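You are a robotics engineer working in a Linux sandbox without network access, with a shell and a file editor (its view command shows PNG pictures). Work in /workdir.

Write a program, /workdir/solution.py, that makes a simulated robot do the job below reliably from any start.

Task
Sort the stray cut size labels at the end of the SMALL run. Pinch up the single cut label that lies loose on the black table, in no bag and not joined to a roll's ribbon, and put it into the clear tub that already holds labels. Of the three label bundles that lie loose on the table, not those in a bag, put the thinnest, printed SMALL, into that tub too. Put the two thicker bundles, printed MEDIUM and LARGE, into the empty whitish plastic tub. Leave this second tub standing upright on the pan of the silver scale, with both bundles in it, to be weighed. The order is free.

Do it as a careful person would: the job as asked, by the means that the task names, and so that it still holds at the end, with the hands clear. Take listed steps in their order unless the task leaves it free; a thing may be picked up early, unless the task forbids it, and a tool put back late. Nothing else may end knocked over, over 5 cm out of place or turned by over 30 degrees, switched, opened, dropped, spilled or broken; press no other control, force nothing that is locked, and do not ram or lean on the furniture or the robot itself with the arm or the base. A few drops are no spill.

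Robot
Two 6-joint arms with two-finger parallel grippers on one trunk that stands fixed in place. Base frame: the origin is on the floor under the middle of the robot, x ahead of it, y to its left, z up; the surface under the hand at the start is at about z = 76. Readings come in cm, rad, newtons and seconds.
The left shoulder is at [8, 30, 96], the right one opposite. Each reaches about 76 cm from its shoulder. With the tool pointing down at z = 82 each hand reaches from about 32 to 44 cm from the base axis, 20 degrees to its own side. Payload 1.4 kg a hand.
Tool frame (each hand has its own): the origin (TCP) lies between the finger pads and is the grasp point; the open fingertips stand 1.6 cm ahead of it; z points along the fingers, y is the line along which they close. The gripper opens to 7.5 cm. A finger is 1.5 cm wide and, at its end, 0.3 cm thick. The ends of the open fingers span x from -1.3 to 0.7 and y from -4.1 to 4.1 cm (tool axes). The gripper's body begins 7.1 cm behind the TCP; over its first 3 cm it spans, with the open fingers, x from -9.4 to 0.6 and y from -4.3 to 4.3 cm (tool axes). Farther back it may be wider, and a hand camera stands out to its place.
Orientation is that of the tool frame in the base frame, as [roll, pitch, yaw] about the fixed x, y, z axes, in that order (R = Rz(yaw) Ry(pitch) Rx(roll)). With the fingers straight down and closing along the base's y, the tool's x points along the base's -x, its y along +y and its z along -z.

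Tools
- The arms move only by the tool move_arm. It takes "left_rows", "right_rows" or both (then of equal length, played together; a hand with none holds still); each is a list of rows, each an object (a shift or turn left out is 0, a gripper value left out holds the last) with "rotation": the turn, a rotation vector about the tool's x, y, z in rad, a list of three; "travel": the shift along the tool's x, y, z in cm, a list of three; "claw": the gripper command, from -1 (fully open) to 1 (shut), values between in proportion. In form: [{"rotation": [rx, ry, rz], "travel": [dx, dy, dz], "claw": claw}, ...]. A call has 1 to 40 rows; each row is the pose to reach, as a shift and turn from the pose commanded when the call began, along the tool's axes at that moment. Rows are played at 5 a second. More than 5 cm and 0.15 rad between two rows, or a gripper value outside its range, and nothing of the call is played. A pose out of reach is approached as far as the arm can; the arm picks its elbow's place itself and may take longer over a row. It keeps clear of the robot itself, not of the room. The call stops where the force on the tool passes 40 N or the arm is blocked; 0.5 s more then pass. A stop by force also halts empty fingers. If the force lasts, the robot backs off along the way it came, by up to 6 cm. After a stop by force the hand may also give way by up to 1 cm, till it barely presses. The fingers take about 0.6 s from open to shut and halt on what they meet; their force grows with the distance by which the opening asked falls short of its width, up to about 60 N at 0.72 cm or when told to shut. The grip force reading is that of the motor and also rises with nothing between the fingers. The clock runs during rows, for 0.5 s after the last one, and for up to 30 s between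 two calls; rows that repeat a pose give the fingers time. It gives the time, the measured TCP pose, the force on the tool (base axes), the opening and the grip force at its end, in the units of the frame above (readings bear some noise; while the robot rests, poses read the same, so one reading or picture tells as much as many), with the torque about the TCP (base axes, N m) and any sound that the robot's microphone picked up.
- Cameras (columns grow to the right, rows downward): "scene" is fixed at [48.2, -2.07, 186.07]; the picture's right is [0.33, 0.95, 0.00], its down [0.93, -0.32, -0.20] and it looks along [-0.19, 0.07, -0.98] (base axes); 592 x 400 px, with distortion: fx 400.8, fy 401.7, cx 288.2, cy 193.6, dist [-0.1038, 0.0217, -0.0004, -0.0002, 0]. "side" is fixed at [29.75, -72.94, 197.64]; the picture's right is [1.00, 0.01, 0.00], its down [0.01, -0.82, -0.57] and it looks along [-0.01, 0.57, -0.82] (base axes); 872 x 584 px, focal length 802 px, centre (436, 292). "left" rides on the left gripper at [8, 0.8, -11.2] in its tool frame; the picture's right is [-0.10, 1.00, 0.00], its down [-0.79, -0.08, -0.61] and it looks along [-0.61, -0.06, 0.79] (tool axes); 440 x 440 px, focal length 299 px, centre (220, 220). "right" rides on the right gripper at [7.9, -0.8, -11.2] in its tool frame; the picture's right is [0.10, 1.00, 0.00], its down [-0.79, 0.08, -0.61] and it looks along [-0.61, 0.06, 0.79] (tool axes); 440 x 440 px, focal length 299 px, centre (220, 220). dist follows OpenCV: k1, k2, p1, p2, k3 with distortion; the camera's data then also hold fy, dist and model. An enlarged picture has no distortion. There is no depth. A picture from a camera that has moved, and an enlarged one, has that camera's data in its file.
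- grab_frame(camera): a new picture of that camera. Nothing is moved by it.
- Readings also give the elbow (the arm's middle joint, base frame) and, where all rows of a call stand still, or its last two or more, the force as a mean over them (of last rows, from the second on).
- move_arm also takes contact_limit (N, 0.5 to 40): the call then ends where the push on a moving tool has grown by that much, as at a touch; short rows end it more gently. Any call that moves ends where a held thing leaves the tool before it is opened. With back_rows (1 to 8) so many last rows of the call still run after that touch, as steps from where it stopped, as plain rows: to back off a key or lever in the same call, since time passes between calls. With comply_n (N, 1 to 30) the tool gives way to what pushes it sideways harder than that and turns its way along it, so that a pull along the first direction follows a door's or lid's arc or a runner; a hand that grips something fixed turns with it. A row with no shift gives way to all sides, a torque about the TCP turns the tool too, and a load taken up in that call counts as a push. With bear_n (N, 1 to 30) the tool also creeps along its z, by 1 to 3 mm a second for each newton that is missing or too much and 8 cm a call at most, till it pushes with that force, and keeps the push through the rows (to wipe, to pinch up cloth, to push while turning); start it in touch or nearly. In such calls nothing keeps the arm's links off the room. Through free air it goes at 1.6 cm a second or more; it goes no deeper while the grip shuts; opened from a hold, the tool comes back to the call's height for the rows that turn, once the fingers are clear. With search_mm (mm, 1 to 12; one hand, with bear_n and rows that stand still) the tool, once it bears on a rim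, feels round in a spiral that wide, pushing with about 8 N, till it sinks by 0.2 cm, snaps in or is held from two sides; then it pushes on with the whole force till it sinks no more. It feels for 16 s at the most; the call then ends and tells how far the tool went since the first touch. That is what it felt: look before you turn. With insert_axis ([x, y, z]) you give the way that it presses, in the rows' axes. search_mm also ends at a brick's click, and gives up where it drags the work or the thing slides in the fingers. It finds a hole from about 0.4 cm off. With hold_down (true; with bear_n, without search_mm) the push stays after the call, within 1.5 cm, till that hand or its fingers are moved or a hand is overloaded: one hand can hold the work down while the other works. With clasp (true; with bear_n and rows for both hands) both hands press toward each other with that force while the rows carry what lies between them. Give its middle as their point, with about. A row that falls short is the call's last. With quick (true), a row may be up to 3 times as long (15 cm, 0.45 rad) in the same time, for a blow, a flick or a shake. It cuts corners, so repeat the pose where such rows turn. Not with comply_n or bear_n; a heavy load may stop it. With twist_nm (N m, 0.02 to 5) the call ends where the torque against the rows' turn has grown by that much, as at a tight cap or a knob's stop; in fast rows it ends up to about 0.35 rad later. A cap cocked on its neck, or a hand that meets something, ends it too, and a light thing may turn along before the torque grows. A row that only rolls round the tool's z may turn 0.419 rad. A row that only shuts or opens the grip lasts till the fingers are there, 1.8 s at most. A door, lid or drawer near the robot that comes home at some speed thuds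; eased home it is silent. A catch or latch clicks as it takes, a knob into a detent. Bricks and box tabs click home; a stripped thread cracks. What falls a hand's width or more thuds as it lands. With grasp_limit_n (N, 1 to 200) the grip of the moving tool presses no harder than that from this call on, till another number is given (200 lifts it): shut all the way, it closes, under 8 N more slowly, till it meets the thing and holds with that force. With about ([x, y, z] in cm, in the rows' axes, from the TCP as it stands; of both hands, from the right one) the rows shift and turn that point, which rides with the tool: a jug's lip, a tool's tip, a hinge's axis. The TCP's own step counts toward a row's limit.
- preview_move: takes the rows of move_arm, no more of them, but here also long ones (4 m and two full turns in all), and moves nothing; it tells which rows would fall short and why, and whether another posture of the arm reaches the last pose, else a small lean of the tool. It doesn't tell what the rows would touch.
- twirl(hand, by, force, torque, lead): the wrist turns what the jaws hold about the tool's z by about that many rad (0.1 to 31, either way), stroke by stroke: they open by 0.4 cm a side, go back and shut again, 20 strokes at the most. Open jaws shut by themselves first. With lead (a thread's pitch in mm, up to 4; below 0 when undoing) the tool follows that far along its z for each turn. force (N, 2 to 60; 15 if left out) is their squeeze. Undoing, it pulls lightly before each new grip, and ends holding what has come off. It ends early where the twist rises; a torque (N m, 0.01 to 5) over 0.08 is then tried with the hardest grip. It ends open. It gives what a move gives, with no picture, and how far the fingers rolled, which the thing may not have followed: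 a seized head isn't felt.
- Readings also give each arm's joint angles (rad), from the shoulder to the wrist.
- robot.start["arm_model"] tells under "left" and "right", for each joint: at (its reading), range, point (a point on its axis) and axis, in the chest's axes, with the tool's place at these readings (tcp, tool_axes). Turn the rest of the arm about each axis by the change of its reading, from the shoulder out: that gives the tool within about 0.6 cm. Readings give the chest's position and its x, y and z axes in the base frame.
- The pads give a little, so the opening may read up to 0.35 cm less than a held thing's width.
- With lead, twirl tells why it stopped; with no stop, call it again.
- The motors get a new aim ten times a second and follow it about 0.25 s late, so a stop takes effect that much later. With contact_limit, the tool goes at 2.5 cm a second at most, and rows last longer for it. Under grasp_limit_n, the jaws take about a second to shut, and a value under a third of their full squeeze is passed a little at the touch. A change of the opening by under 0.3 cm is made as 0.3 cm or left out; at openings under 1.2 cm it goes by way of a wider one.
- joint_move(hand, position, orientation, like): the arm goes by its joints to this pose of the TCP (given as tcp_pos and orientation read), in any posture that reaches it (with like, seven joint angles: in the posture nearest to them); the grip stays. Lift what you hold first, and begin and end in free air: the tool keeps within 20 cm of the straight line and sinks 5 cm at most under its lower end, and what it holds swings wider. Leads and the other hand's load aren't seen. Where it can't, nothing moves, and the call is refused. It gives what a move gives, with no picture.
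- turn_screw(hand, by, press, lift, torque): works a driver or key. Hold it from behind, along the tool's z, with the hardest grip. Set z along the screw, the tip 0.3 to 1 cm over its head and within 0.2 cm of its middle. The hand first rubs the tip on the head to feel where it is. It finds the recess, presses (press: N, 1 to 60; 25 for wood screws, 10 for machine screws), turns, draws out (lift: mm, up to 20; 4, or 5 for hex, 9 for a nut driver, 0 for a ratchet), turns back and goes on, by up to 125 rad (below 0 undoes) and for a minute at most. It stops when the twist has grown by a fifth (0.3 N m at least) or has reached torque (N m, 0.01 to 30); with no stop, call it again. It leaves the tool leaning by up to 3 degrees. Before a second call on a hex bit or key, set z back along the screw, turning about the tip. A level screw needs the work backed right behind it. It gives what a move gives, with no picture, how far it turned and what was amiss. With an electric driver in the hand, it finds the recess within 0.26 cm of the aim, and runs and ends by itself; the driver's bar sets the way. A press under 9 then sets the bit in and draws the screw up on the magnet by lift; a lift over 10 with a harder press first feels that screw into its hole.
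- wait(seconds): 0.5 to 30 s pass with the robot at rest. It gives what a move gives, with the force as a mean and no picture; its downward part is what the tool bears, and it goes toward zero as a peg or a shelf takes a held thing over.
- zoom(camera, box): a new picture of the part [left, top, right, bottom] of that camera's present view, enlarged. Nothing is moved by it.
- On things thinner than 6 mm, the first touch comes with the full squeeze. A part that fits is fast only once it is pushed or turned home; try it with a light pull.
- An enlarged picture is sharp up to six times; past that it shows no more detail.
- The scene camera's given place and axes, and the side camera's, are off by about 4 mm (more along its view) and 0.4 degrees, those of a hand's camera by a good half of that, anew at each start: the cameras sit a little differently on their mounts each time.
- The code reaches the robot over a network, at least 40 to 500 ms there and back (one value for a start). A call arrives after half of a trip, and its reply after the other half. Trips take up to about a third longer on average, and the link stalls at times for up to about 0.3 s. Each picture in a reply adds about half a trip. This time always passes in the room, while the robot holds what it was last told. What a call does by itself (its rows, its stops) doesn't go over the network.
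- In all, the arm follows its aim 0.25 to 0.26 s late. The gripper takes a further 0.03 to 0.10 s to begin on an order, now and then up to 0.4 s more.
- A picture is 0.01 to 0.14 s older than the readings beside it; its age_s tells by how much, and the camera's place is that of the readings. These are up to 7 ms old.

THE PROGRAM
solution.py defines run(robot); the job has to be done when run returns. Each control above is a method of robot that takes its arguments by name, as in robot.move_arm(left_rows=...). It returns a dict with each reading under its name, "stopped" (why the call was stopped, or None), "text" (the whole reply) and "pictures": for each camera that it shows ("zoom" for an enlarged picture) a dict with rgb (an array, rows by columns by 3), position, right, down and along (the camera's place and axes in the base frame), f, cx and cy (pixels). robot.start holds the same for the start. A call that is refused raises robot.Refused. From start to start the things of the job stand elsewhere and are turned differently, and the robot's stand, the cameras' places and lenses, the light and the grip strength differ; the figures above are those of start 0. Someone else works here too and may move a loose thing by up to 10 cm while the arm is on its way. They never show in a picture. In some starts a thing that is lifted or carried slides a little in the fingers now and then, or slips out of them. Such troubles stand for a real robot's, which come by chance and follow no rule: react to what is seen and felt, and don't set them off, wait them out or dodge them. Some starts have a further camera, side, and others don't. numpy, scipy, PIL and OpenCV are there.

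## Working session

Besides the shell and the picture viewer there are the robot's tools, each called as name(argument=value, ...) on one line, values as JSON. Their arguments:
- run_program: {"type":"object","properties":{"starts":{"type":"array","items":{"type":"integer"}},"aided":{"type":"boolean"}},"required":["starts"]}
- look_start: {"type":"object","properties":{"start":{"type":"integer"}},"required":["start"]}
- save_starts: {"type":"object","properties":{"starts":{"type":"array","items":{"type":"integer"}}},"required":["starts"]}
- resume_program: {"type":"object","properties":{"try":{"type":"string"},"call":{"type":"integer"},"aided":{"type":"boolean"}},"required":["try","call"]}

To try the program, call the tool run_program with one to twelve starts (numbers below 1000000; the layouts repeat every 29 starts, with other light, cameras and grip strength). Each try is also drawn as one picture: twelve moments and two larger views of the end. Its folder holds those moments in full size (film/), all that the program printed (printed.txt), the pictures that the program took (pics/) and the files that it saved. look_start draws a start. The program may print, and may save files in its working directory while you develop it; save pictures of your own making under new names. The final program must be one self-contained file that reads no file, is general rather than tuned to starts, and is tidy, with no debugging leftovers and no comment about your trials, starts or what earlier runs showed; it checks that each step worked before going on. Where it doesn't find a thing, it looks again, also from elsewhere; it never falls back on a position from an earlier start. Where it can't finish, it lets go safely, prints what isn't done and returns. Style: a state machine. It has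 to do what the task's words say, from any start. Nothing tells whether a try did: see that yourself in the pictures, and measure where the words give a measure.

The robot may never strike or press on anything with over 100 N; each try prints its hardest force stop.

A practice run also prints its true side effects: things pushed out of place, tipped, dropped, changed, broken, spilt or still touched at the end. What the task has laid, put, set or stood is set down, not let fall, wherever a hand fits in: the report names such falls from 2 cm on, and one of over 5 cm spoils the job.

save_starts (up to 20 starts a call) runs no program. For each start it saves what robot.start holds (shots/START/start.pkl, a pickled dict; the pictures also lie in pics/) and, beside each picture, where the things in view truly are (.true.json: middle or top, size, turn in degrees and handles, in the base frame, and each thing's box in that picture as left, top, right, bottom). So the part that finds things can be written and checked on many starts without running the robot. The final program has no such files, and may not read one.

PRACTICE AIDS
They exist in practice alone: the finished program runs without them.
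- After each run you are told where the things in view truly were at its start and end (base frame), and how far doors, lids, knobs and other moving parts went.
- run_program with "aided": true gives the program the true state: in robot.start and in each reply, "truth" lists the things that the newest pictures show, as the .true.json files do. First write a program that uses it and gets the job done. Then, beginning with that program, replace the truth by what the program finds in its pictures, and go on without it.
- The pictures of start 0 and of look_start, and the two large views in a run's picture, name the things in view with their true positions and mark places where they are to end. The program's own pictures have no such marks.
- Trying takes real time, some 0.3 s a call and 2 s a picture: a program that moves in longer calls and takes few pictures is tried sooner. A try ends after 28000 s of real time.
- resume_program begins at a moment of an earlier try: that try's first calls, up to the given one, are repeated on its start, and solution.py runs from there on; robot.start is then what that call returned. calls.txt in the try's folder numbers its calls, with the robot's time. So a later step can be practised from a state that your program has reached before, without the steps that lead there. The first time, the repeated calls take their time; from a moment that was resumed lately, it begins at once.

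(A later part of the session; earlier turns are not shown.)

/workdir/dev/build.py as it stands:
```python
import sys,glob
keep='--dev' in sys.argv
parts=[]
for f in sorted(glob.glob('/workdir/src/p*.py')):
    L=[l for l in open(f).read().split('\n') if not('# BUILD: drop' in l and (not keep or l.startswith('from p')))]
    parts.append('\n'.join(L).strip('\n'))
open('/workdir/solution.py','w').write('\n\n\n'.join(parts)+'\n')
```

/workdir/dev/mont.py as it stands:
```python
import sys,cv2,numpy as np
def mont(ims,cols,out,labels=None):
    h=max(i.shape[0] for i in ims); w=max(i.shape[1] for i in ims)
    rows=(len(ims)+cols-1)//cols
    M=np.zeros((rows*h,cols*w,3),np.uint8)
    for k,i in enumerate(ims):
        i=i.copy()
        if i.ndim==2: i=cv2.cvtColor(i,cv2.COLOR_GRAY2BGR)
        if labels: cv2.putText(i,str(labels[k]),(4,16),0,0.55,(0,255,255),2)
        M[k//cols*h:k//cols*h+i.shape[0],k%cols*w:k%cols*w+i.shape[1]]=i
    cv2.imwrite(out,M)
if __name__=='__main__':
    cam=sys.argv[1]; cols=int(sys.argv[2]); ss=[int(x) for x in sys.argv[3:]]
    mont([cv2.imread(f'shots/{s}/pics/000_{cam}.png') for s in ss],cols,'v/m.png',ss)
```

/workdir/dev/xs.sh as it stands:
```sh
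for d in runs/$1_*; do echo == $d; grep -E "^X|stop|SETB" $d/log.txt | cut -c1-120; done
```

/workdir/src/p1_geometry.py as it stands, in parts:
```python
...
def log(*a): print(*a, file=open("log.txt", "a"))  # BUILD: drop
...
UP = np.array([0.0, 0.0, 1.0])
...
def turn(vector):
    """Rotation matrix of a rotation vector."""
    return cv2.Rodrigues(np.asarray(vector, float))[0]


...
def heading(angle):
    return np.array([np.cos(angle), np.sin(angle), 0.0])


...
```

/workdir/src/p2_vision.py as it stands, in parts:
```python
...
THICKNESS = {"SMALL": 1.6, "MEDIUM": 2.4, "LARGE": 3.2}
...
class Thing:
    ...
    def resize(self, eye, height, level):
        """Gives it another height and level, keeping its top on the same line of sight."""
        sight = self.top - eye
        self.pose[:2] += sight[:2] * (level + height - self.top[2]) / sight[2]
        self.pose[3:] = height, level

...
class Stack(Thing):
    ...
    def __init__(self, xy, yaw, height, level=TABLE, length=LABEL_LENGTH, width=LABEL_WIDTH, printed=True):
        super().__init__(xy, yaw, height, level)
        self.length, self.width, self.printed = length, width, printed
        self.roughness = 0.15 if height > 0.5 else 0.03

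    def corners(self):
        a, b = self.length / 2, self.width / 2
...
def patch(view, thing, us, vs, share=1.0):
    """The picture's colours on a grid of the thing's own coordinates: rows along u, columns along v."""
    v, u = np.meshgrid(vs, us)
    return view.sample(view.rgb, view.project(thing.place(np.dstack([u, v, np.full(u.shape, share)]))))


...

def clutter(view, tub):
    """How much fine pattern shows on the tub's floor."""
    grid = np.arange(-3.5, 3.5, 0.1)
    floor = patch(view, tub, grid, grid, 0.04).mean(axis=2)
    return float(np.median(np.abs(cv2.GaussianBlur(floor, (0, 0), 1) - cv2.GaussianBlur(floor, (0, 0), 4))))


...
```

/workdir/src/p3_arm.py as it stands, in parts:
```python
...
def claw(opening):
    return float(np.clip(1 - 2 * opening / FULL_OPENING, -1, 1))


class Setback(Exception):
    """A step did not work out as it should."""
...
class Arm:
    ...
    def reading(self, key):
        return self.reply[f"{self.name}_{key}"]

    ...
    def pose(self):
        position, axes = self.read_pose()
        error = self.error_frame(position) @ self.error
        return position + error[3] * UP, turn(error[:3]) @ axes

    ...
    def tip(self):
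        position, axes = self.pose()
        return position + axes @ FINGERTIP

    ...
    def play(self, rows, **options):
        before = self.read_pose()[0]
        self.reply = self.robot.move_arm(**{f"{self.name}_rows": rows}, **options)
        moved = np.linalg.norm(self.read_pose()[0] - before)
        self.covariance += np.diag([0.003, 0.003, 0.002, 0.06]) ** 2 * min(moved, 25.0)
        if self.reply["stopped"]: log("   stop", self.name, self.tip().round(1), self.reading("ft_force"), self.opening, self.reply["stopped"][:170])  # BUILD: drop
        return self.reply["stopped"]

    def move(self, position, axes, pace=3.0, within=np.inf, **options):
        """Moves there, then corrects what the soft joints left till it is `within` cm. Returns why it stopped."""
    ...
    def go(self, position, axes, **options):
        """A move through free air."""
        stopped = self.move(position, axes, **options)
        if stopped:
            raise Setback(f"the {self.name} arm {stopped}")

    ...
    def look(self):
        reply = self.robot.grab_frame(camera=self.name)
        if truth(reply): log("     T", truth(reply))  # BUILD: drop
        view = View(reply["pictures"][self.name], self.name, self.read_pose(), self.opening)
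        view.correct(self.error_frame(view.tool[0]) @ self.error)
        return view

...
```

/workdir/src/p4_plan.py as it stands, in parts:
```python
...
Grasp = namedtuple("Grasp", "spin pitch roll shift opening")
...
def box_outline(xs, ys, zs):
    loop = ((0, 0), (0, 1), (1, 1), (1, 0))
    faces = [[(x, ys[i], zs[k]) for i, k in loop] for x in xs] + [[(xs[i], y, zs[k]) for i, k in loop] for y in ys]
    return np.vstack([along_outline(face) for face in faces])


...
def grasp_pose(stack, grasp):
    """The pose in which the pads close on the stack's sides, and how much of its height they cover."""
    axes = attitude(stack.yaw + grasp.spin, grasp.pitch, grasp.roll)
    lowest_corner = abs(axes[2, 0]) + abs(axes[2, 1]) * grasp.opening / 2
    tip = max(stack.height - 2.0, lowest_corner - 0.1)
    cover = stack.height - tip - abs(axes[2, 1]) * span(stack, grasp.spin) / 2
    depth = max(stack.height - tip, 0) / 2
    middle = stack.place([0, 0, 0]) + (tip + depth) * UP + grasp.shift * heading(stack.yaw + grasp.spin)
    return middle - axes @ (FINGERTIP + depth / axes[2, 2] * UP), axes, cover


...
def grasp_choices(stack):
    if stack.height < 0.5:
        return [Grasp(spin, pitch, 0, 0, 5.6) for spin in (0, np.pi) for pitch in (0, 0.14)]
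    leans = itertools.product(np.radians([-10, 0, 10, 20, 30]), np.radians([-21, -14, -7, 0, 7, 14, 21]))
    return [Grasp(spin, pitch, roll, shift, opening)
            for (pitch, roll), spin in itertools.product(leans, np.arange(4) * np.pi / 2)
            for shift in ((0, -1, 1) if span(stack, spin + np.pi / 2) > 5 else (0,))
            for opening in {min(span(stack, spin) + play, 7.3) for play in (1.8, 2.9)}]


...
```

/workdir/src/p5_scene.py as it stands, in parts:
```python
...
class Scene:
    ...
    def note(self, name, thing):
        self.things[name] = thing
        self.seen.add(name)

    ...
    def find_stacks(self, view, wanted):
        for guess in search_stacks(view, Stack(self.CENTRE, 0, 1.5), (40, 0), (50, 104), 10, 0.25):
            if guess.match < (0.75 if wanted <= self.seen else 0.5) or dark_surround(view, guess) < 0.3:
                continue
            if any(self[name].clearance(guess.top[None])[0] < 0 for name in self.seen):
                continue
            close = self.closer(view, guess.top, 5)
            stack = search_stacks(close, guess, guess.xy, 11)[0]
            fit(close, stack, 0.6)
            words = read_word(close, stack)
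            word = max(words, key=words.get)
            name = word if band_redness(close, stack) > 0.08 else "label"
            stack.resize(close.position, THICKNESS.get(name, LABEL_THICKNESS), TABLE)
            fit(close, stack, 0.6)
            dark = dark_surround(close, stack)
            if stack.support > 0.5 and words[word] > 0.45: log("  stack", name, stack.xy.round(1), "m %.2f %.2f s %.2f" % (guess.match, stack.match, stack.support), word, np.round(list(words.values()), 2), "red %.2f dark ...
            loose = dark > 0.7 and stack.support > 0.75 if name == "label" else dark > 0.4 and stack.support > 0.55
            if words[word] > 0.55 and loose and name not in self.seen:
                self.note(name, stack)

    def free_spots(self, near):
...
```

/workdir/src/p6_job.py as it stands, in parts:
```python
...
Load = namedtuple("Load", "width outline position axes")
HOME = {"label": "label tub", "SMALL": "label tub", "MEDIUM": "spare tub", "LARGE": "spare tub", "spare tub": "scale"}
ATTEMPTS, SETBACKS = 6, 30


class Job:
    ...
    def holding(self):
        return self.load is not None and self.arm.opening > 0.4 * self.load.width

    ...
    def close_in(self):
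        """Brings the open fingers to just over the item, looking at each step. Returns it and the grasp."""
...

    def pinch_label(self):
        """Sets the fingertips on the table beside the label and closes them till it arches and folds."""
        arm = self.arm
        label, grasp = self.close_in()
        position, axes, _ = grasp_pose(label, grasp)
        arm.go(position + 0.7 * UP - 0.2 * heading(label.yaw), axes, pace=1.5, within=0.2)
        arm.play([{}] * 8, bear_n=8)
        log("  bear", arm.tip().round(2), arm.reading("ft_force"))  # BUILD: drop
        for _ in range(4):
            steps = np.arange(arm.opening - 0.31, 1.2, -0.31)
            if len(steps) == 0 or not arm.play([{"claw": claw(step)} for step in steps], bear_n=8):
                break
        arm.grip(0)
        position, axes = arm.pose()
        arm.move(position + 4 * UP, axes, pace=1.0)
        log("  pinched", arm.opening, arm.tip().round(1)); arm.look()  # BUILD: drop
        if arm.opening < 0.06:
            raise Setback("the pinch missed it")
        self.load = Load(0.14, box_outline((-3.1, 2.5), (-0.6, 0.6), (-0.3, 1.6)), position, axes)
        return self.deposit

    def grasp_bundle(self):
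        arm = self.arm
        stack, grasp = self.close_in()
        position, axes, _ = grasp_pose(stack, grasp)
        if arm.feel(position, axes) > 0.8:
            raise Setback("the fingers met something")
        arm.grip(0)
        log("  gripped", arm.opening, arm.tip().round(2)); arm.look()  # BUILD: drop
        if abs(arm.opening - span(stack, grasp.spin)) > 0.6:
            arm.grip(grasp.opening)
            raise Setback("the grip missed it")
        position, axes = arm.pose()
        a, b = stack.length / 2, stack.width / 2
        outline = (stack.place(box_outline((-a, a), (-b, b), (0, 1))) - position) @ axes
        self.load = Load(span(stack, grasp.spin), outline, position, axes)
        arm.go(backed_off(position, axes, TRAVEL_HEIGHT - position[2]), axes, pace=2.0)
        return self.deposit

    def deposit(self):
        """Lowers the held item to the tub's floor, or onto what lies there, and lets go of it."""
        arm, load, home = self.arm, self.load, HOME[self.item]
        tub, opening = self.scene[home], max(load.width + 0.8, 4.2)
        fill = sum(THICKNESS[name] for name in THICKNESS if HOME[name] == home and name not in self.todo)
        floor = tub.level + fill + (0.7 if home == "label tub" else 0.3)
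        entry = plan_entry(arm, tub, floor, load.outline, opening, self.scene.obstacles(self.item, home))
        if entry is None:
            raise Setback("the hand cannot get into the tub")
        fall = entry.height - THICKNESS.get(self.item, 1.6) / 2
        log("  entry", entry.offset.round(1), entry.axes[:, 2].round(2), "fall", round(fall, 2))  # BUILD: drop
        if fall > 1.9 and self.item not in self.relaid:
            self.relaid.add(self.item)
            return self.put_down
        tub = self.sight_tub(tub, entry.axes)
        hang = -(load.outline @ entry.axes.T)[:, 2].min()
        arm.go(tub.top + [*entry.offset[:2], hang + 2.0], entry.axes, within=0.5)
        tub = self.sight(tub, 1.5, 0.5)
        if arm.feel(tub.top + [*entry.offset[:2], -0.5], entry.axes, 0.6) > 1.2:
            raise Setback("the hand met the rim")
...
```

run_program(starts=[7,9,16,17], aided=true)

```text
start 7: the program ran to its end; ended at 45 s after 33 calls; force stops 0; side effects: label held is still touched; picture: runs/018_start7/film.png
truly, at the start (base frame, cm): single cut label middle [27.5, -25.0, 76.0], its own corners [[26.4, -21.9, 76.0], [24.2, -24.6, 76.0], [28.6, -28.1, 76.1], [30.8, -25.3, 76.0]], 100% lying open; label tub middle [47.3, -24.2, 81.9], turned -90.0 degrees; bundle of 100 SMALL labels middle [28.7, 9.0, 76.8], turned 122.0 degrees; bundle of 150 MEDIUM labels middle [28.6, 16.2, 77.2], turned -118.0 degrees; spare tub middle [42.0, 17.0, 81.9], turned -90.0 degrees; bundle of 200 LARGE labels middle [27.7, 27.0, 77.6], turned 172.0 degrees; kitchen scale pan top [59.0, 21.8, 77.8], turned 0.0 degrees; fourth label of the ribbon middle [38.1, -30.7, 80.9], its own corners [[36.0, -28.7, 80.1], [35.5, -32.2, 80.1],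 [40.3, -32.8, 80.3], [40.8, -29.3, 80.3]], 99% lying open; label roll middle [38.1, -30.7, 78.7], turned -97.0 degrees; end label of the ribbon middle [30.0, -29.7, 76.0], its own corners [[33.0, -28.4, 76.0], [32.6, -31.8, 76.0], [27.0, -31.1, 76.0], [27.4, -27.7, 76.0]], 100% lying open; second label of the ribbon middle [35.6, -30.4, 76.0], its own corners [[38.6, -29.1, 76.0], [38.2, -32.5, 76.0], [32.6, -31.8, 76.0], [33.1, -28.4, 76.0]], 100% lying open; third label of the ribbon middle [40.2, -31.0, 77.8], its own corners [[40.8, -29.3, 80.3], [40.4, -32.8, 80.3], [38.2, -32.5, 76.0], [38.7, -29.1, 76.0]], 54% lying open; care label middle [33.1, -39.8, 76.7], its own corners [[30.1, -38.4, 76.6], [30.4, -41.8, 76.6], [36.0, -41.2, 76.4], [35.6, -37.7, 76.3]], 100% lying open; care label middle [36.2, -38.0, 76.2], its own corners [[39.5, -38.6, 76.0], [38.3, -35.4, 76.1], [33.0, -37.2, 76.1], [34.2, -40.5, 76.2]], 100% lying open; size label middle [33.0, -39.9, 76.3], its own corners [[29.8, -39.2, 76.7], [30.9, -42.5, 76.5], [36.3, -40.6, 76.3], [35.1, -37.3, 76.2]], 100% lying open; brand label middle [34.3, -39.7, 76.1], its own corners [[33.5, -42.9, 76.1], [36.8, -41.9, 76.0], [35.2, -36.5, 76.1], [31.9, -37.5, 76.1]], 100% lying open
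truly, at the end (base frame, cm): single cut label middle [20.5, -54.4, 97.7], its own corners [[21.5, -55.9, 98.3], [19.9, -53.0, 97.4], [19.8, -53.2, 95.6], [21.2, -56.3, 96.2]], 30% lying open; label tub middle [47.3, -24.2, 81.9], turned -90.0 degrees; bundle of 100 SMALL labels middle [28.7, 9.0, 76.8], turned 122.0 degrees; bundle of 150 MEDIUM labels middle [28.6, 16.2, 77.2], turned -118.0 degrees; spare tub middle [42.0, 17.0, 81.9], turned -90.0 degrees; bundle of 200 LARGE labels middle [27.7, 27.0, 77.6], turned 172.0 degrees; kitchen scale pan top [59.0, 21.8, 77.8], turned 0.0 degrees; concrete weight middle [38.2, 56.1, 78.6], turned -90.0 degrees; brand label middle [33.9, -42.9, 76.1], its own corners [[33.4, -39.6, 76.0], [30.7, -41.9, 76.1], [34.4, -46.1, 76.1], [37.0, -43.9, 76.1]], 100% lying open; care label middle [36.8, -47.0, 76.2], its own corners [[37.6, -50.2, 76.3], [40.1, -47.7, 76.3], [36.1, -43.7, 76.0], [33.6, -46.2, 76.1]], 100% lying open; care label middle [33.1, -39.8, 76.7], its own corners [[30.1, -38.4, 76.6], [30.4, -41.8, 76.6], [36.0, -41.2, 76.4], [35.6, -37.7, 76.3]], 100% lying open; size label middle [35.0, -41.7, 76.8], its own corners [[34.2, -44.8, 76.7], [37.5, -43.7, 76.4], [35.8, -38.4, 77.2], [32.5, -39.5, 77.4]], 100% lying open; size label middle [33.0, -39.9, 76.3], its own corners [[29.8, -39.2, 76.7], [30.9, -42.5, 76.5], [36.3, -40.6, 76.3], [35.1, -37.3, 76.2]], 100% lying open; care label middle [35.3, -42.3, 76.2], its own corners [[33.2, -39.7, 76.2], [32.0, -43.0, 76.2], [37.3, -44.9, 76.2], [38.5, -41.6, 76.2]], 100% lying open; care label middle [38.9, -48.2, 76.2], its own corners [[41.5, -50.2, 76.0], [41.9, -46.8, 76.1], [36.3, -46.0, 76.0], [35.9, -49.6, 76.2]], 100% lying open; care label middle [37.6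, -43.6, 76.4], its own corners [[40.4, -45.3, 76.4], [40.3, -41.8, 76.6], [34.7, -42.0, 76.3], [34.8, -45.5, 76.1]], 100% lying open

start 9: the program ran to its end; ended at 70 s after 37 calls; force stops 0; side effects: label held is still touched; picture: runs/018_start9/film.png
truly, at the start (base frame, cm): single cut label middle [27.5, -25.0, 76.0], its own corners [[26.4, -21.9, 76.0], [24.2, -24.6, 76.0], [28.6, -28.1, 76.1], [30.8, -25.3, 76.0]], 100% lying open; label tub middle [47.3, -24.2, 81.9], turned -90.0 degrees; bundle of 100 SMALL labels middle [29.5, 7.0, 76.8], turned 8.0 degrees; bundle of 150 MEDIUM labels middle [29.7, 18.0, 77.2], turned -171.0 degrees; spare tub middle [41.0, 15.6, 81.9], turned -85.0 degrees; bundle of 200 LARGE labels middle [28.2, 31.2, 77.6], turned 176.0 degrees; kitchen scale pan top [59.0, 21.8, 77.8], turned 0.0 degrees; fourth label of the ribbon middle [38.1, -30.7, 80.9], its own corners [[36.0, -28.7, 80.1], [35.5, -32.2, 80.1], [40.3, -32.8, 80.3], [40.8, -29.3, 80.3]], 99% lying open; label roll middle [38.1, -30.7, 78.7], turned -97.0 degrees; end label of the ribbon middle [30.0, -29.7, 76.0], its own corners [[33.0, -28.4, 76.0], [32.6, -31.8, 76.0], [27.0, -31.1, 76.0], [27.4, -27.7, 76.0]], 100% lying open; second label of the ribbon middle [35.6, -30.4, 76.0], its own corners [[38.6, -29.1, 76.0], [38.2, -32.5, 76.0], [32.6, -31.8, 76.0], [33.1, -28.4, 76.0]], 100% lying open; third label of the ribbon middle [40.2, -31.0, 77.8], its own corners [[40.8, -29.3, 80.3], [40.4, -32.8, 80.3], [38.2, -32.5, 76.0], [38.7, -29.1, 76.0]], 54% lying open; care label middle [33.1, -39.8, 76.7], its own corners [[30.1, -38.4, 76.6], [30.4, -41.8, 76.6], [36.0, -41.2, 76.4], [35.6, -37.7, 76.3]], 100%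 lying open; care label middle [36.2, -38.0, 76.2], its own corners [[39.5, -38.6, 76.0], [38.3, -35.4, 76.1], [33.0, -37.2, 76.1], [34.2, -40.5, 76.2]], 100% lying open; size label middle [33.0, -39.9, 76.3], its own corners [[29.8, -39.2, 76.7], [30.9, -42.5, 76.5], [36.3, -40.6, 76.3], [35.1, -37.3, 76.2]], 100% lying open; brand label middle [34.3, -39.7, 76.1], its own corners [[33.5, -42.9, 76.1], [36.8, -41.9, 76.0], [35.2, -36.5, 76.1], [31.9, -37.5, 76.1]], 100% lying open
truly, at the end (base frame, cm): single cut label middle [19.5, -54.9, 97.8], its own corners [[20.9, -56.3, 98.1], [19.2, -53.6, 97.3], [17.9, -53.7, 96.7], [19.2, -56.9, 96.7]], 45% lying open; label tub middle [47.3, -24.2, 81.9], turned -90.0 degrees; bundle of 100 SMALL labels middle [29.5, 7.0, 76.8], turned 8.0 degrees; bundle of 150 MEDIUM labels middle [29.7, 18.0, 77.2], turned -171.0 degrees; spare tub middle [41.0, 15.6, 81.9], turned -85.0 degrees; bundle of 200 LARGE labels middle [28.2, 31.2, 77.6], turned 176.0 degrees; kitchen scale pan top [59.0, 21.8, 77.8], turned 0.0 degrees; concrete weight middle [38.2, 56.1, 78.6], turned -90.0 degrees; brand label middle [33.9, -42.9, 76.1], its own corners [[33.4, -39.6, 76.0], [30.7, -41.9, 76.1], [34.4, -46.1, 76.1], [37.0, -43.9, 76.1]], 100% lying open; care label middle [36.8, -47.0, 76.2], its own corners [[37.6, -50.2, 76.3], [40.1, -47.7, 76.3], [36.1, -43.7, 76.0], [33.6, -46.2, 76.1]], 100% lying open; care label middle [33.1, -39.8, 76.7], its own corners [[30.1, -38.4, 76.6], [30.4, -41.8, 76.6], [36.0, -41.2, 76.4], [35.6, -37.7, 76.3]], 100% lying open; size label middle [35.0, -41.7, 76.8], its own corners [[34.2, -44.8, 76.7], [37.5, -43.7, 76.4], [35.8, -38.4, 77.2], [32.5, -39.5, 77.4]], 100% lying open; size label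 middle [33.0, -39.9, 76.3], its own corners [[29.8, -39.2, 76.7], [30.9, -42.5, 76.5], [36.3, -40.6, 76.3], [35.1, -37.3, 76.2]], 100% lying open; care label middle [35.3, -42.3, 76.2], its own corners [[33.2, -39.7, 76.2], [32.0, -43.0, 76.2], [37.3, -44.9, 76.2], [38.5, -41.6, 76.2]], 100% lying open; care label middle [38.9, -48.2, 76.2], its own corners [[41.5, -50.2, 76.0], [41.9, -46.8, 76.1], [36.3, -46.0, 76.0], [35.9, -49.6, 76.2]], 100% lying open; care label middle [37.6, -43.6, 76.4], its own corners [[40.4, -45.3, 76.4], [40.3, -41.8, 76.6], [34.7, -42.0, 76.3], [34.8, -45.5, 76.1]], 100% lying open

start 16: the program ran to its end; ended at 66 s after 41 calls; force stops 0; side effects: label held is still touched; picture: runs/018_start16/film.png
truly, at the start (base frame, cm): single cut label middle [32.5, -30.0, 76.0], its own corners [[31.4, -26.9, 76.0], [29.2, -29.6, 76.0], [33.6, -33.1, 76.1], [35.8, -30.3, 76.0]], 100% lying open; label tub middle [52.3, -29.2, 81.9], turned -90.0 degrees; bundle of 100 SMALL labels middle [34.0, 1.0, 76.8], turned -90.0 degrees; bundle of 150 MEDIUM labels middle [35.2, 8.6, 77.2], turned -65.0 degrees; spare tub middle [47.0, 12.0, 81.9], turned -90.0 degrees; bundle of 200 LARGE labels middle [35.5, 22.0, 77.6], turned 160.0 degrees; kitchen scale pan top [64.0, 16.8, 77.8], turned 0.0 degrees; fourth label of the ribbon middle [43.1, -35.7, 80.9], its own corners [[41.0, -33.7, 80.1], [40.5, -37.2, 80.1], [45.3, -37.8, 80.3], [45.8, -34.3, 80.3]], 99% lying open; label roll middle [43.1, -35.7, 78.7], turned -97.0 degrees; third label of the ribbon middle [45.2, -36.0, 77.8], its own corners [[45.8, -34.3, 80.3], [45.4, -37.8, 80.3], [43.2, -37.5, 76.0], [43.7, -34.1, 76.0]], 54% lying open; second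 label of the ribbon middle [40.6, -35.4, 76.0], its own corners [[43.6, -34.1, 76.0], [43.2, -37.5, 76.0], [37.6, -36.8, 76.0], [38.1, -33.4, 76.0]], 100% lying open; end label of the ribbon middle [35.0, -34.7, 76.0], its own corners [[38.0, -33.4, 76.0], [37.6, -36.8, 76.0], [32.0, -36.1, 76.0], [32.4, -32.7, 76.0]], 100% lying open; brand label middle [43.3, -21.4, 77.1], its own corners [[40.2, -20.6, 76.3], [41.4, -23.9, 76.1], [46.4, -22.2, 77.9], [45.2, -18.9, 78.2]], 100% lying open; brand label middle [41.6, -20.7, 76.7], its own corners [[44.5, -22.0, 77.1], [43.9, -18.7, 77.8], [38.6, -19.3, 76.1], [39.1, -22.8, 76.0]], 100% lying open; brand label middle [41.8, -20.4, 76.8], its own corners [[43.6, -23.2, 76.9], [45.0, -20.1, 77.8], [40.1, -17.5, 76.7], [38.6, -20.6, 76.1]], 100% lying open; size label middle [49.7, -30.1, 76.5], its own corners [[50.2, -26.9, 76.6], [47.0, -28.2, 76.5], [49.2, -33.4, 76.5], [52.4, -32.0, 76.5]], 100% lying open
truly, at the end (base frame, cm): single cut label middle [19.0, -55.4, 97.3], its own corners [[20.1, -56.9, 97.6], [18.4, -54.0, 97.0], [17.7, -54.5, 95.4], [19.5, -57.4, 95.9]], 35% lying open; label tub middle [52.3, -29.2, 81.9], turned -90.0 degrees; bundle of 100 SMALL labels middle [34.0, 1.0, 76.8], turned -90.0 degrees; bundle of 150 MEDIUM labels middle [35.2, 8.6, 77.2], turned -65.0 degrees; spare tub middle [47.0, 12.0, 81.9], turned -90.0 degrees; bundle of 200 LARGE labels middle [35.5, 22.0, 77.6], turned 160.0 degrees; kitchen scale pan top [64.0, 16.8, 77.8], turned 0.0 degrees; care label middle [38.1, -44.8, 76.7], its own corners [[35.1, -43.4, 76.6], [35.4, -46.8, 76.6], [41.0, -46.2, 76.4], [40.6, -42.7, 76.3]], 100% lying open; brand label middle [38.9, -47.9, 76.1], its own corners [[38.4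, -44.6, 76.0], [35.7, -46.9, 76.1], [39.4, -51.1, 76.1], [42.0, -48.9, 76.1]], 100% lying open; concrete weight middle [43.2, 51.1, 78.6], turned -90.0 degrees; size label middle [38.0, -44.9, 76.3], its own corners [[34.8, -44.2, 76.7], [35.9, -47.5, 76.5], [41.3, -45.6, 76.3], [40.1, -42.3, 76.2]], 100% lying open; size label middle [40.0, -46.7, 76.8], its own corners [[39.2, -49.8, 76.7], [42.5, -48.7, 76.4], [40.8, -43.4, 77.2], [37.5, -44.5, 77.4]], 100% lying open; care label middle [40.3, -47.3, 76.2], its own corners [[38.2, -44.7, 76.2], [37.0, -48.0, 76.2], [42.3, -49.9, 76.2], [43.5, -46.6, 76.2]], 100% lying open; brand label middle [39.3, -44.7, 76.1], its own corners [[38.5, -47.9, 76.1], [41.8, -46.9, 76.0], [40.2, -41.5, 76.1], [36.9, -42.5, 76.1]], 100% lying open; care label middle [41.8, -52.0, 76.2], its own corners [[42.6, -55.2, 76.3], [45.1, -52.7, 76.3], [41.1, -48.7, 76.0], [38.6, -51.2, 76.1]], 100% lying open; size label middle [41.1, -44.8, 76.5], its own corners [[38.0, -43.4, 77.1], [38.4, -46.9, 76.8], [44.1, -46.2, 76.5], [43.7, -42.7, 76.6]], 100% lying open

start 17: the program ran to its end; ended at 51 s after 33 calls; force stops 0; side effects: label held is still touched; picture: runs/018_start17/film.png
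truly, at the start (base frame, cm): single cut label middle [27.5, -25.0, 76.0], its own corners [[26.4, -21.9, 76.0], [24.2, -24.6, 76.0], [28.6, -28.1, 76.1], [30.8, -25.3, 76.0]], 100% lying open; label tub middle [47.3, -24.2, 81.9], turned -90.0 degrees; bundle of 100 SMALL labels middle [27.8, 6.6, 76.8], turned -93.0 degrees; bundle of 150 MEDIUM labels middle [27.0, 15.5, 77.2], turned -111.0 degrees; spare tub middle [41.1, 15.6, 81.9], turned -91.0 degrees; bundle of 200 LARGE labels middle [28.8, 24.5, 77.6], turned 158.0 degrees; kitchen scale pan top [59.0, 21.8, 77.8], turned 0.0 degrees; fourth label of the ribbon middle [38.1, -30.7, 80.9], its own corners [[36.0, -28.7, 80.1], [35.5, -32.2, 80.1], [40.3, -32.8, 80.3], [40.8, -29.3, 80.3]], 99% lying open; label roll middle [38.1, -30.7, 78.7], turned -97.0 degrees; end label of the ribbon middle [30.0, -29.7, 76.0], its own corners [[33.0, -28.4, 76.0], [32.6, -31.8, 76.0], [27.0, -31.1, 76.0], [27.4, -27.7, 76.0]], 100% lying open; second label of the ribbon middle [35.6, -30.4, 76.0], its own corners [[38.6, -29.1, 76.0], [38.2, -32.5, 76.0], [32.6, -31.8, 76.0], [33.1, -28.4, 76.0]], 100% lying open; care label middle [33.1, -39.8, 76.7], its own corners [[30.1, -38.4, 76.6], [30.4, -41.8, 76.6], [36.0, -41.2, 76.4], [35.6, -37.7, 76.3]], 100% lying open; care label middle [36.2, -38.0, 76.2], its own corners [[39.5, -38.6, 76.0], [38.3, -35.4, 76.1], [33.0, -37.2, 76.1], [34.2, -40.5, 76.2]], 100% lying open; size label middle [33.0, -39.9, 76.3], its own corners [[29.8, -39.2, 76.7], [30.9, -42.5, 76.5], [36.3, -40.6, 76.3], [35.1, -37.3, 76.2]], 100% lying open; brand label middle [34.3, -39.7, 76.1], its own corners [[33.5, -42.9, 76.1], [36.8, -41.9, 76.0], [35.2, -36.5, 76.1], [31.9, -37.5, 76.1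]], 100% lying open; size label middle [36.1, -39.8, 76.5], its own corners [[33.0, -38.4, 77.1], [33.4, -41.9, 76.8], [39.1, -41.2, 76.5], [38.7, -37.7, 76.6]], 100% lying open
truly, at the end (base frame, cm): single cut label middle [20.5, -51.6, 96.4], its own corners [[21.9, -52.8, 97.5], [20.2, -50.0, 96.5], [18.6, -50.3, 95.5], [19.6, -53.6, 95.1]], 61% lying open; label tub middle [47.3, -24.2, 81.9], turned -90.0 degrees; bundle of 100 SMALL labels middle [27.8, 6.6, 76.8], turned -93.0 degrees; bundle of 150 MEDIUM labels middle [27.0, 15.5, 77.2], turned -111.0 degrees; spare tub middle [41.1, 15.6, 81.9], turned -91.0 degrees; bundle of 200 LARGE labels middle [28.8, 24.5, 77.6], turned 158.0 degrees; kitchen scale pan top [59.0, 21.8, 77.8], turned 0.0 degrees; brand label middle [33.9, -42.9, 76.1], its own corners [[33.4, -39.6, 76.0], [30.7, -41.9, 76.1], [34.4, -46.1, 76.1], [37.0, -43.9, 76.1]], 100% lying open; care label middle [33.1, -39.8, 76.7], its own corners [[30.1, -38.4, 76.6], [30.4, -41.8, 76.6], [36.0, -41.2, 76.4], [35.6, -37.7, 76.3]], 100% lying open; size label middle [35.0, -41.7, 76.8], its own corners [[34.2, -44.8, 76.7], [37.5, -43.7, 76.4], [35.8, -38.4, 77.2], [32.5, -39.5, 77.4]], 100% lying open; size label middle [33.0, -39.9, 76.3], its own corners [[29.8, -39.2, 76.7], [30.9, -42.5, 76.5], [36.3, -40.6, 76.3], [35.1, -37.3, 76.2]], 100% lying open; care label middle [36.8, -47.0, 76.2], its own corners [[37.6, -50.2, 76.3], [40.1, -47.7, 76.3], [36.1, -43.7, 76.0], [33.6, -46.2, 76.1]], 100% lying open; care label middle [35.3, -42.3, 76.2], its own corners [[33.2, -39.7, 76.2], [32.0, -43.0, 76.2], [37.3, -44.9, 76.2], [38.5, -41.6, 76.2]], 100% lying open; concrete weight middle [38.2, 56.1, 78.6], turned -90.0 degrees;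 brand label middle [34.3, -39.7, 76.1], its own corners [[33.5, -42.9, 76.1], [36.8, -41.9, 76.0], [35.2, -36.5, 76.1], [31.9, -37.5, 76.1]], 100% lying open; care label middle [37.6, -43.6, 76.4], its own corners [[40.4, -45.3, 76.4], [40.3, -41.8, 76.6], [34.7, -42.0, 76.3], [34.8, -45.5, 76.1]], 100% lying open
```

```bash
cd /workdir && sh dev/xs.sh 018
```

```text
== runs/018_start16
X bear [-0.96 -0.07  0.19] [-1.9, 1.9, 16.2] 5.17
   stop right [ 32.4 -30.6  76.2] [-3.8, 0.4, 1.6] 1.65 stopped in row 9 (right hand): the held thing left the tool; the
X part 1.65 [-3.8, 0.4, 1.6] [32.8, -30.4, 76.5] top 77.9 open 0.81
   stop right [ 32.5 -30.8  76.3] [0.5, 1.1, 0.7] 0.85 stopped in row 1 (right hand): the held thing left the tool; the 
X part 0.85 [0.5, 1.1, 0.7] [33.0, -30.5, 76.5] top 77.9 open 0.76
X shut 0.15 [-2.8, 1.3, 17.2] [ 0.48 -0.53  0.08] [33.2, -30.7, 76.5] top 77.9 open 0.61
X lifted 0.15 [ 32.5 -31.   83.8] [32.6, -30.8, 83.7] top 85.6 open 0.45
== runs/018_start17
X bear [-0.85  0.03 -0.48] [-4.3, -0.4, 14.9] 5.18
   stop right [ 26.5 -23.7  75.7] [0.9, 0.7, 1.4] 3.6 stopped in row 4 (right hand): the held thing left the tool; the c
X part 3.6 [0.9, 0.7, 1.4] [27.7, -25.4, 76.1] top 76.3 open 1.0
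X shut 0.25 [-2.1, -0.9, 16.5] [ 0.43 -0.1  -0.54] [28.1, -25.7, 76.3] top 77.1 open 0.76
X lifted 0.15 [ 26.6 -24.1  83.8] [27.2, -25.5, 83.6] top 85.0 open 0.66
== runs/018_start7
X bear [-0.71 -0.05 -0.66] [-2.3, -0.4, 16.1] 5.18
   stop right [ 26.6 -25.   75.5] [1.2, 1.2, 0.8] 4.0 stopped in row 3 (right hand): the held thing left the tool; the c
X part 4.0 [1.2, 1.2, 0.8] [27.6, -25.4, 76.1] top 76.2 open 1.0
X shut 0.15 [-0.5, 0.2, 15.9] [ 0.32 -0.38 -0.62] [28.1, -25.7, 76.5] top 77.9 open 0.61
X lifted 0.15 [ 26.7 -25.4  83.7] [27.0, -25.2, 84.1] top 86.0 open 0.4
== runs/018_start9
X bear [-0.53  0.48 -0.47] [-3.1, 0.7, 15.5] 5.17
   stop right [ 27.3 -25.7  75.7] [-1.9, 0.1, 1.8] 1.8 stopped in row 8 (right hand): the held thing left the tool; the 
X part 1.8 [-1.9, 0.1, 1.8] [28.0, -25.5, 76.5] top 77.9 open 0.86
X shut 0.17 [-0.5, 0.7, 16.4] [ 0.81 -0.06 -0.51] [28.6, -25.7, 76.5] top 77.9 open 0.61
X lifted 0.14 [ 27.3 -25.8  83.8] [27.9, -25.6, 84.5] top 86.0 open 0.5
```

```bash
cd /workdir && python3 - <<'E'
import sys,glob,cv2
sys.path.insert(0,'dev')
from mont import mont
ims=[];L=[]
for k in (-4,-3,-2,-1):
  for s in (7,9,16,17):
    f=sorted(glob.glob(f'runs/018_start{s}/pics/*right.png'))[k]
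    im=cv2.imread(f)[130:280,120:320]
    ims.append(cv2.resize(im,None,fx=1.5,fy=1.5,interpolation=cv2.INTER_CUBIC));L.append(s)
mont(ims,4,'v/m.png',L)
E
```

```text
(no output)
```

View /workdir/v/m.png

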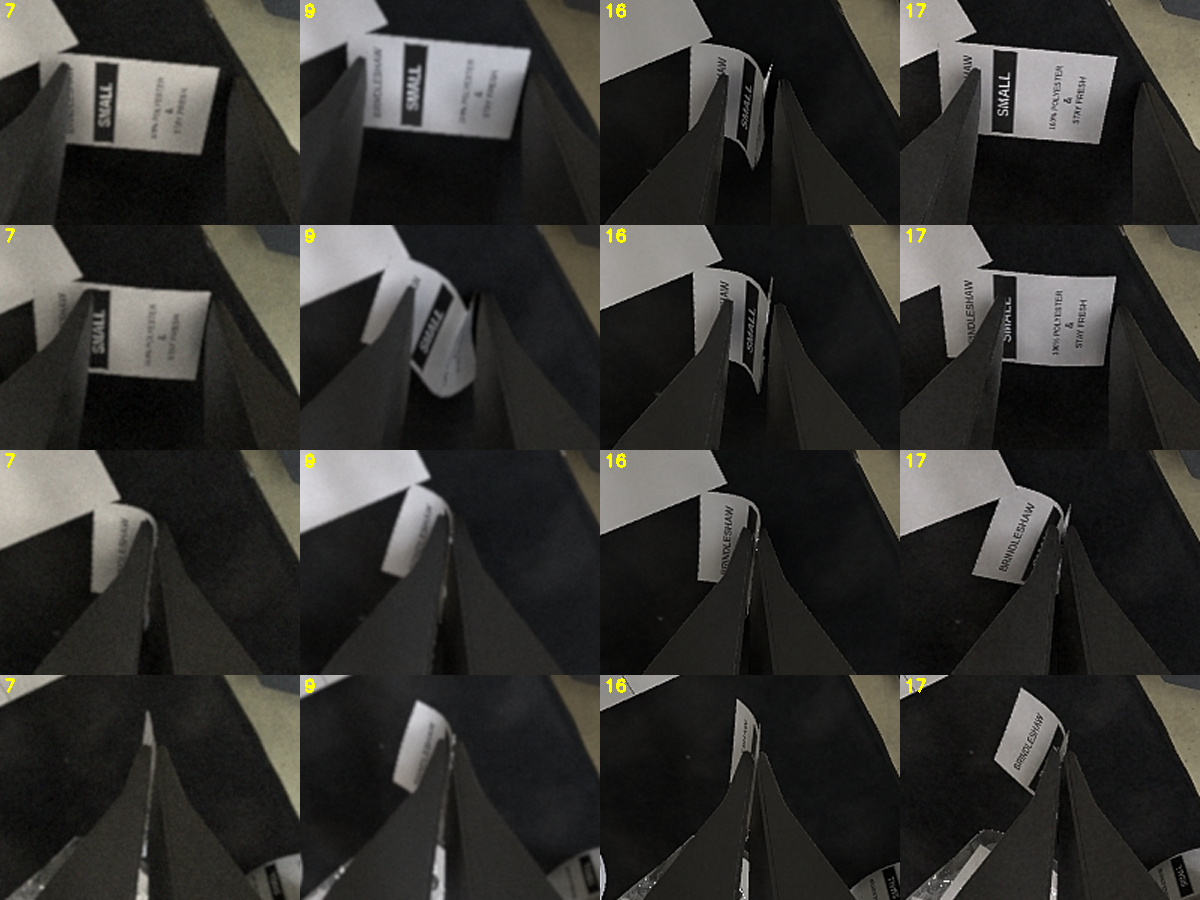

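```bash
cd /workdir && python3 - <<'E'
def sub(p,a,b,n=1):
    s=open(p).read(); assert a in s,(p,a); open(p,'w').write(s.replace(a,b,n))
p='src/p4_plan.py'
sub(p,"grasp.shift * heading(stack.yaw + grasp.spin)","grasp.shift * heading(stack.yaw)")
sub(p,"return [Grasp(spin, pitch, 0, 0, 5.6) for spin in (0, np.pi) for pitch in (0, 0.14)]",
 "return [Grasp(side * np.pi / 2, pitch, 0, 0.85 * stack.free_end, 5.3) for side in (-1, 1) for pitch in (0, 0.14)]")
p='src/p2_vision.py'
sub(p,"        self.roughness = 0.15 if height > 0.5 else 0.03\n","        self.roughness = 0.15 if height > 0.5 else 0.03\n        self.free_end = -1\n")
sub(p,"def clutter(",'''def free_end(view, stack):
    """The end of the stack, 1 or -1, that has more bare table before it."""
    us, vs = np.linspace(0.4, 2, 9) + stack.length / 2, np.linspace(-1.8, 1.8, 19)
    return min((-1, 1), key=lambda end: patch(view, stack, end * us, vs).mean())


def clutter(''')
p='src/p5_scene.py'
sub(p,"                self.note(name, stack)\n","                stack.free_end = free_end(close, stack)\n                self.note(name, stack)\n")
p='src/p6_job.py'
s=open(p).read()
a=s.index("    def pinch_label"); b=s.index("    def grasp_bundle")
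s=s[:a]+'''    def pinch_label(self):
        """One fingertip pins an end of the label to the table while the other rolls it up from the far end."""
        arm = self.arm
        label, grasp = self.close_in()
        position, axes, _ = grasp_pose(label, grasp)
        arm.go(position + 0.5 * UP, axes, pace=1.5, within=0.15)
        for _ in range(5):
            arm.play([{}] * 11, bear_n=PINCH_PUSH)
            log("  bear", (turn(-label.yaw * UP) @ (arm.tip() - label.top)).round(2), arm.reading("ft_force"))  # BUILD: drop
            steps = np.append(np.arange(arm.opening - 0.4, 0.2, -0.4), [0] * 4)
            if not arm.play([{"claw": claw(step)} for step in steps], bear_n=PINCH_PUSH):
                break
        position, axes = arm.pose()
        arm.move(position + 5 * UP, axes, pace=1.0)
        self.load = Load(0.2, box_outline((-2.3, 1.7), (-0.8, 0.8), (-0.3, 3.2)), position, axes)
        log("  pinched", arm.opening, arm.tip().round(1)); arm.look()  # BUILD: drop
        if not self.holding():
            raise Setback("the pinch missed it")
        return self.deposit

'''+s[b:]
s=s.replace("ATTEMPTS, SETBACKS = 6, 30","ATTEMPTS, SETBACKS = 6, 30\nPINCH_PUSH = 16")
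s=s.replace("max(load.width + 0.8, 4.2)","max(load.width + 0.8, 3.2)")
s=s.replace("if fall > 1.9 and self.item not in self.relaid:",'if fall > 1.9 and self.item in THICKNESS and self.item not in self.relaid:')
open(p,'w').write(s)
E
python3 dev/build.py --dev; cat dev/summ.py
```

```text
import pickle,json,sys,os
import numpy as np
for s in sorted(int(x) for x in os.listdir('shots')):
    d=pickle.load(open(f'shots/{s}/start.pkl','rb'))
    th={}
    for c in d['pictures']:
        for t in json.load(open(f'shots/{s}/pics/000_{c}.true.json'))['things']:
            th.setdefault(t['name'],t)
    def g(k):
        for n,t in th.items():
            if k in n:
                c=t.get('centre',t.get('top'))
                y=t.get('yaw')
                if y is None:
                    oc=np.array(t['own_corners']); e1=oc[1]-oc[0]; e2=oc[2]-oc[1]
                    e=e1 if np.linalg.norm(e1)>np.linalg.norm(e2) else e2
                    y=np.degrees(np.arctan2(e[1],e[0]))
                return '%5.1f %5.1f %4.1f y%4.0f'%(*c,y)
        return '   --------------------'
    print('%3d'%s,'side' if 'side' in d['pictures'] else '    ','|'.join(g(k) for k in ['single','label tub','SMALL','MEDIUM','LARGE','spare','scale','label roll','end label']))
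```

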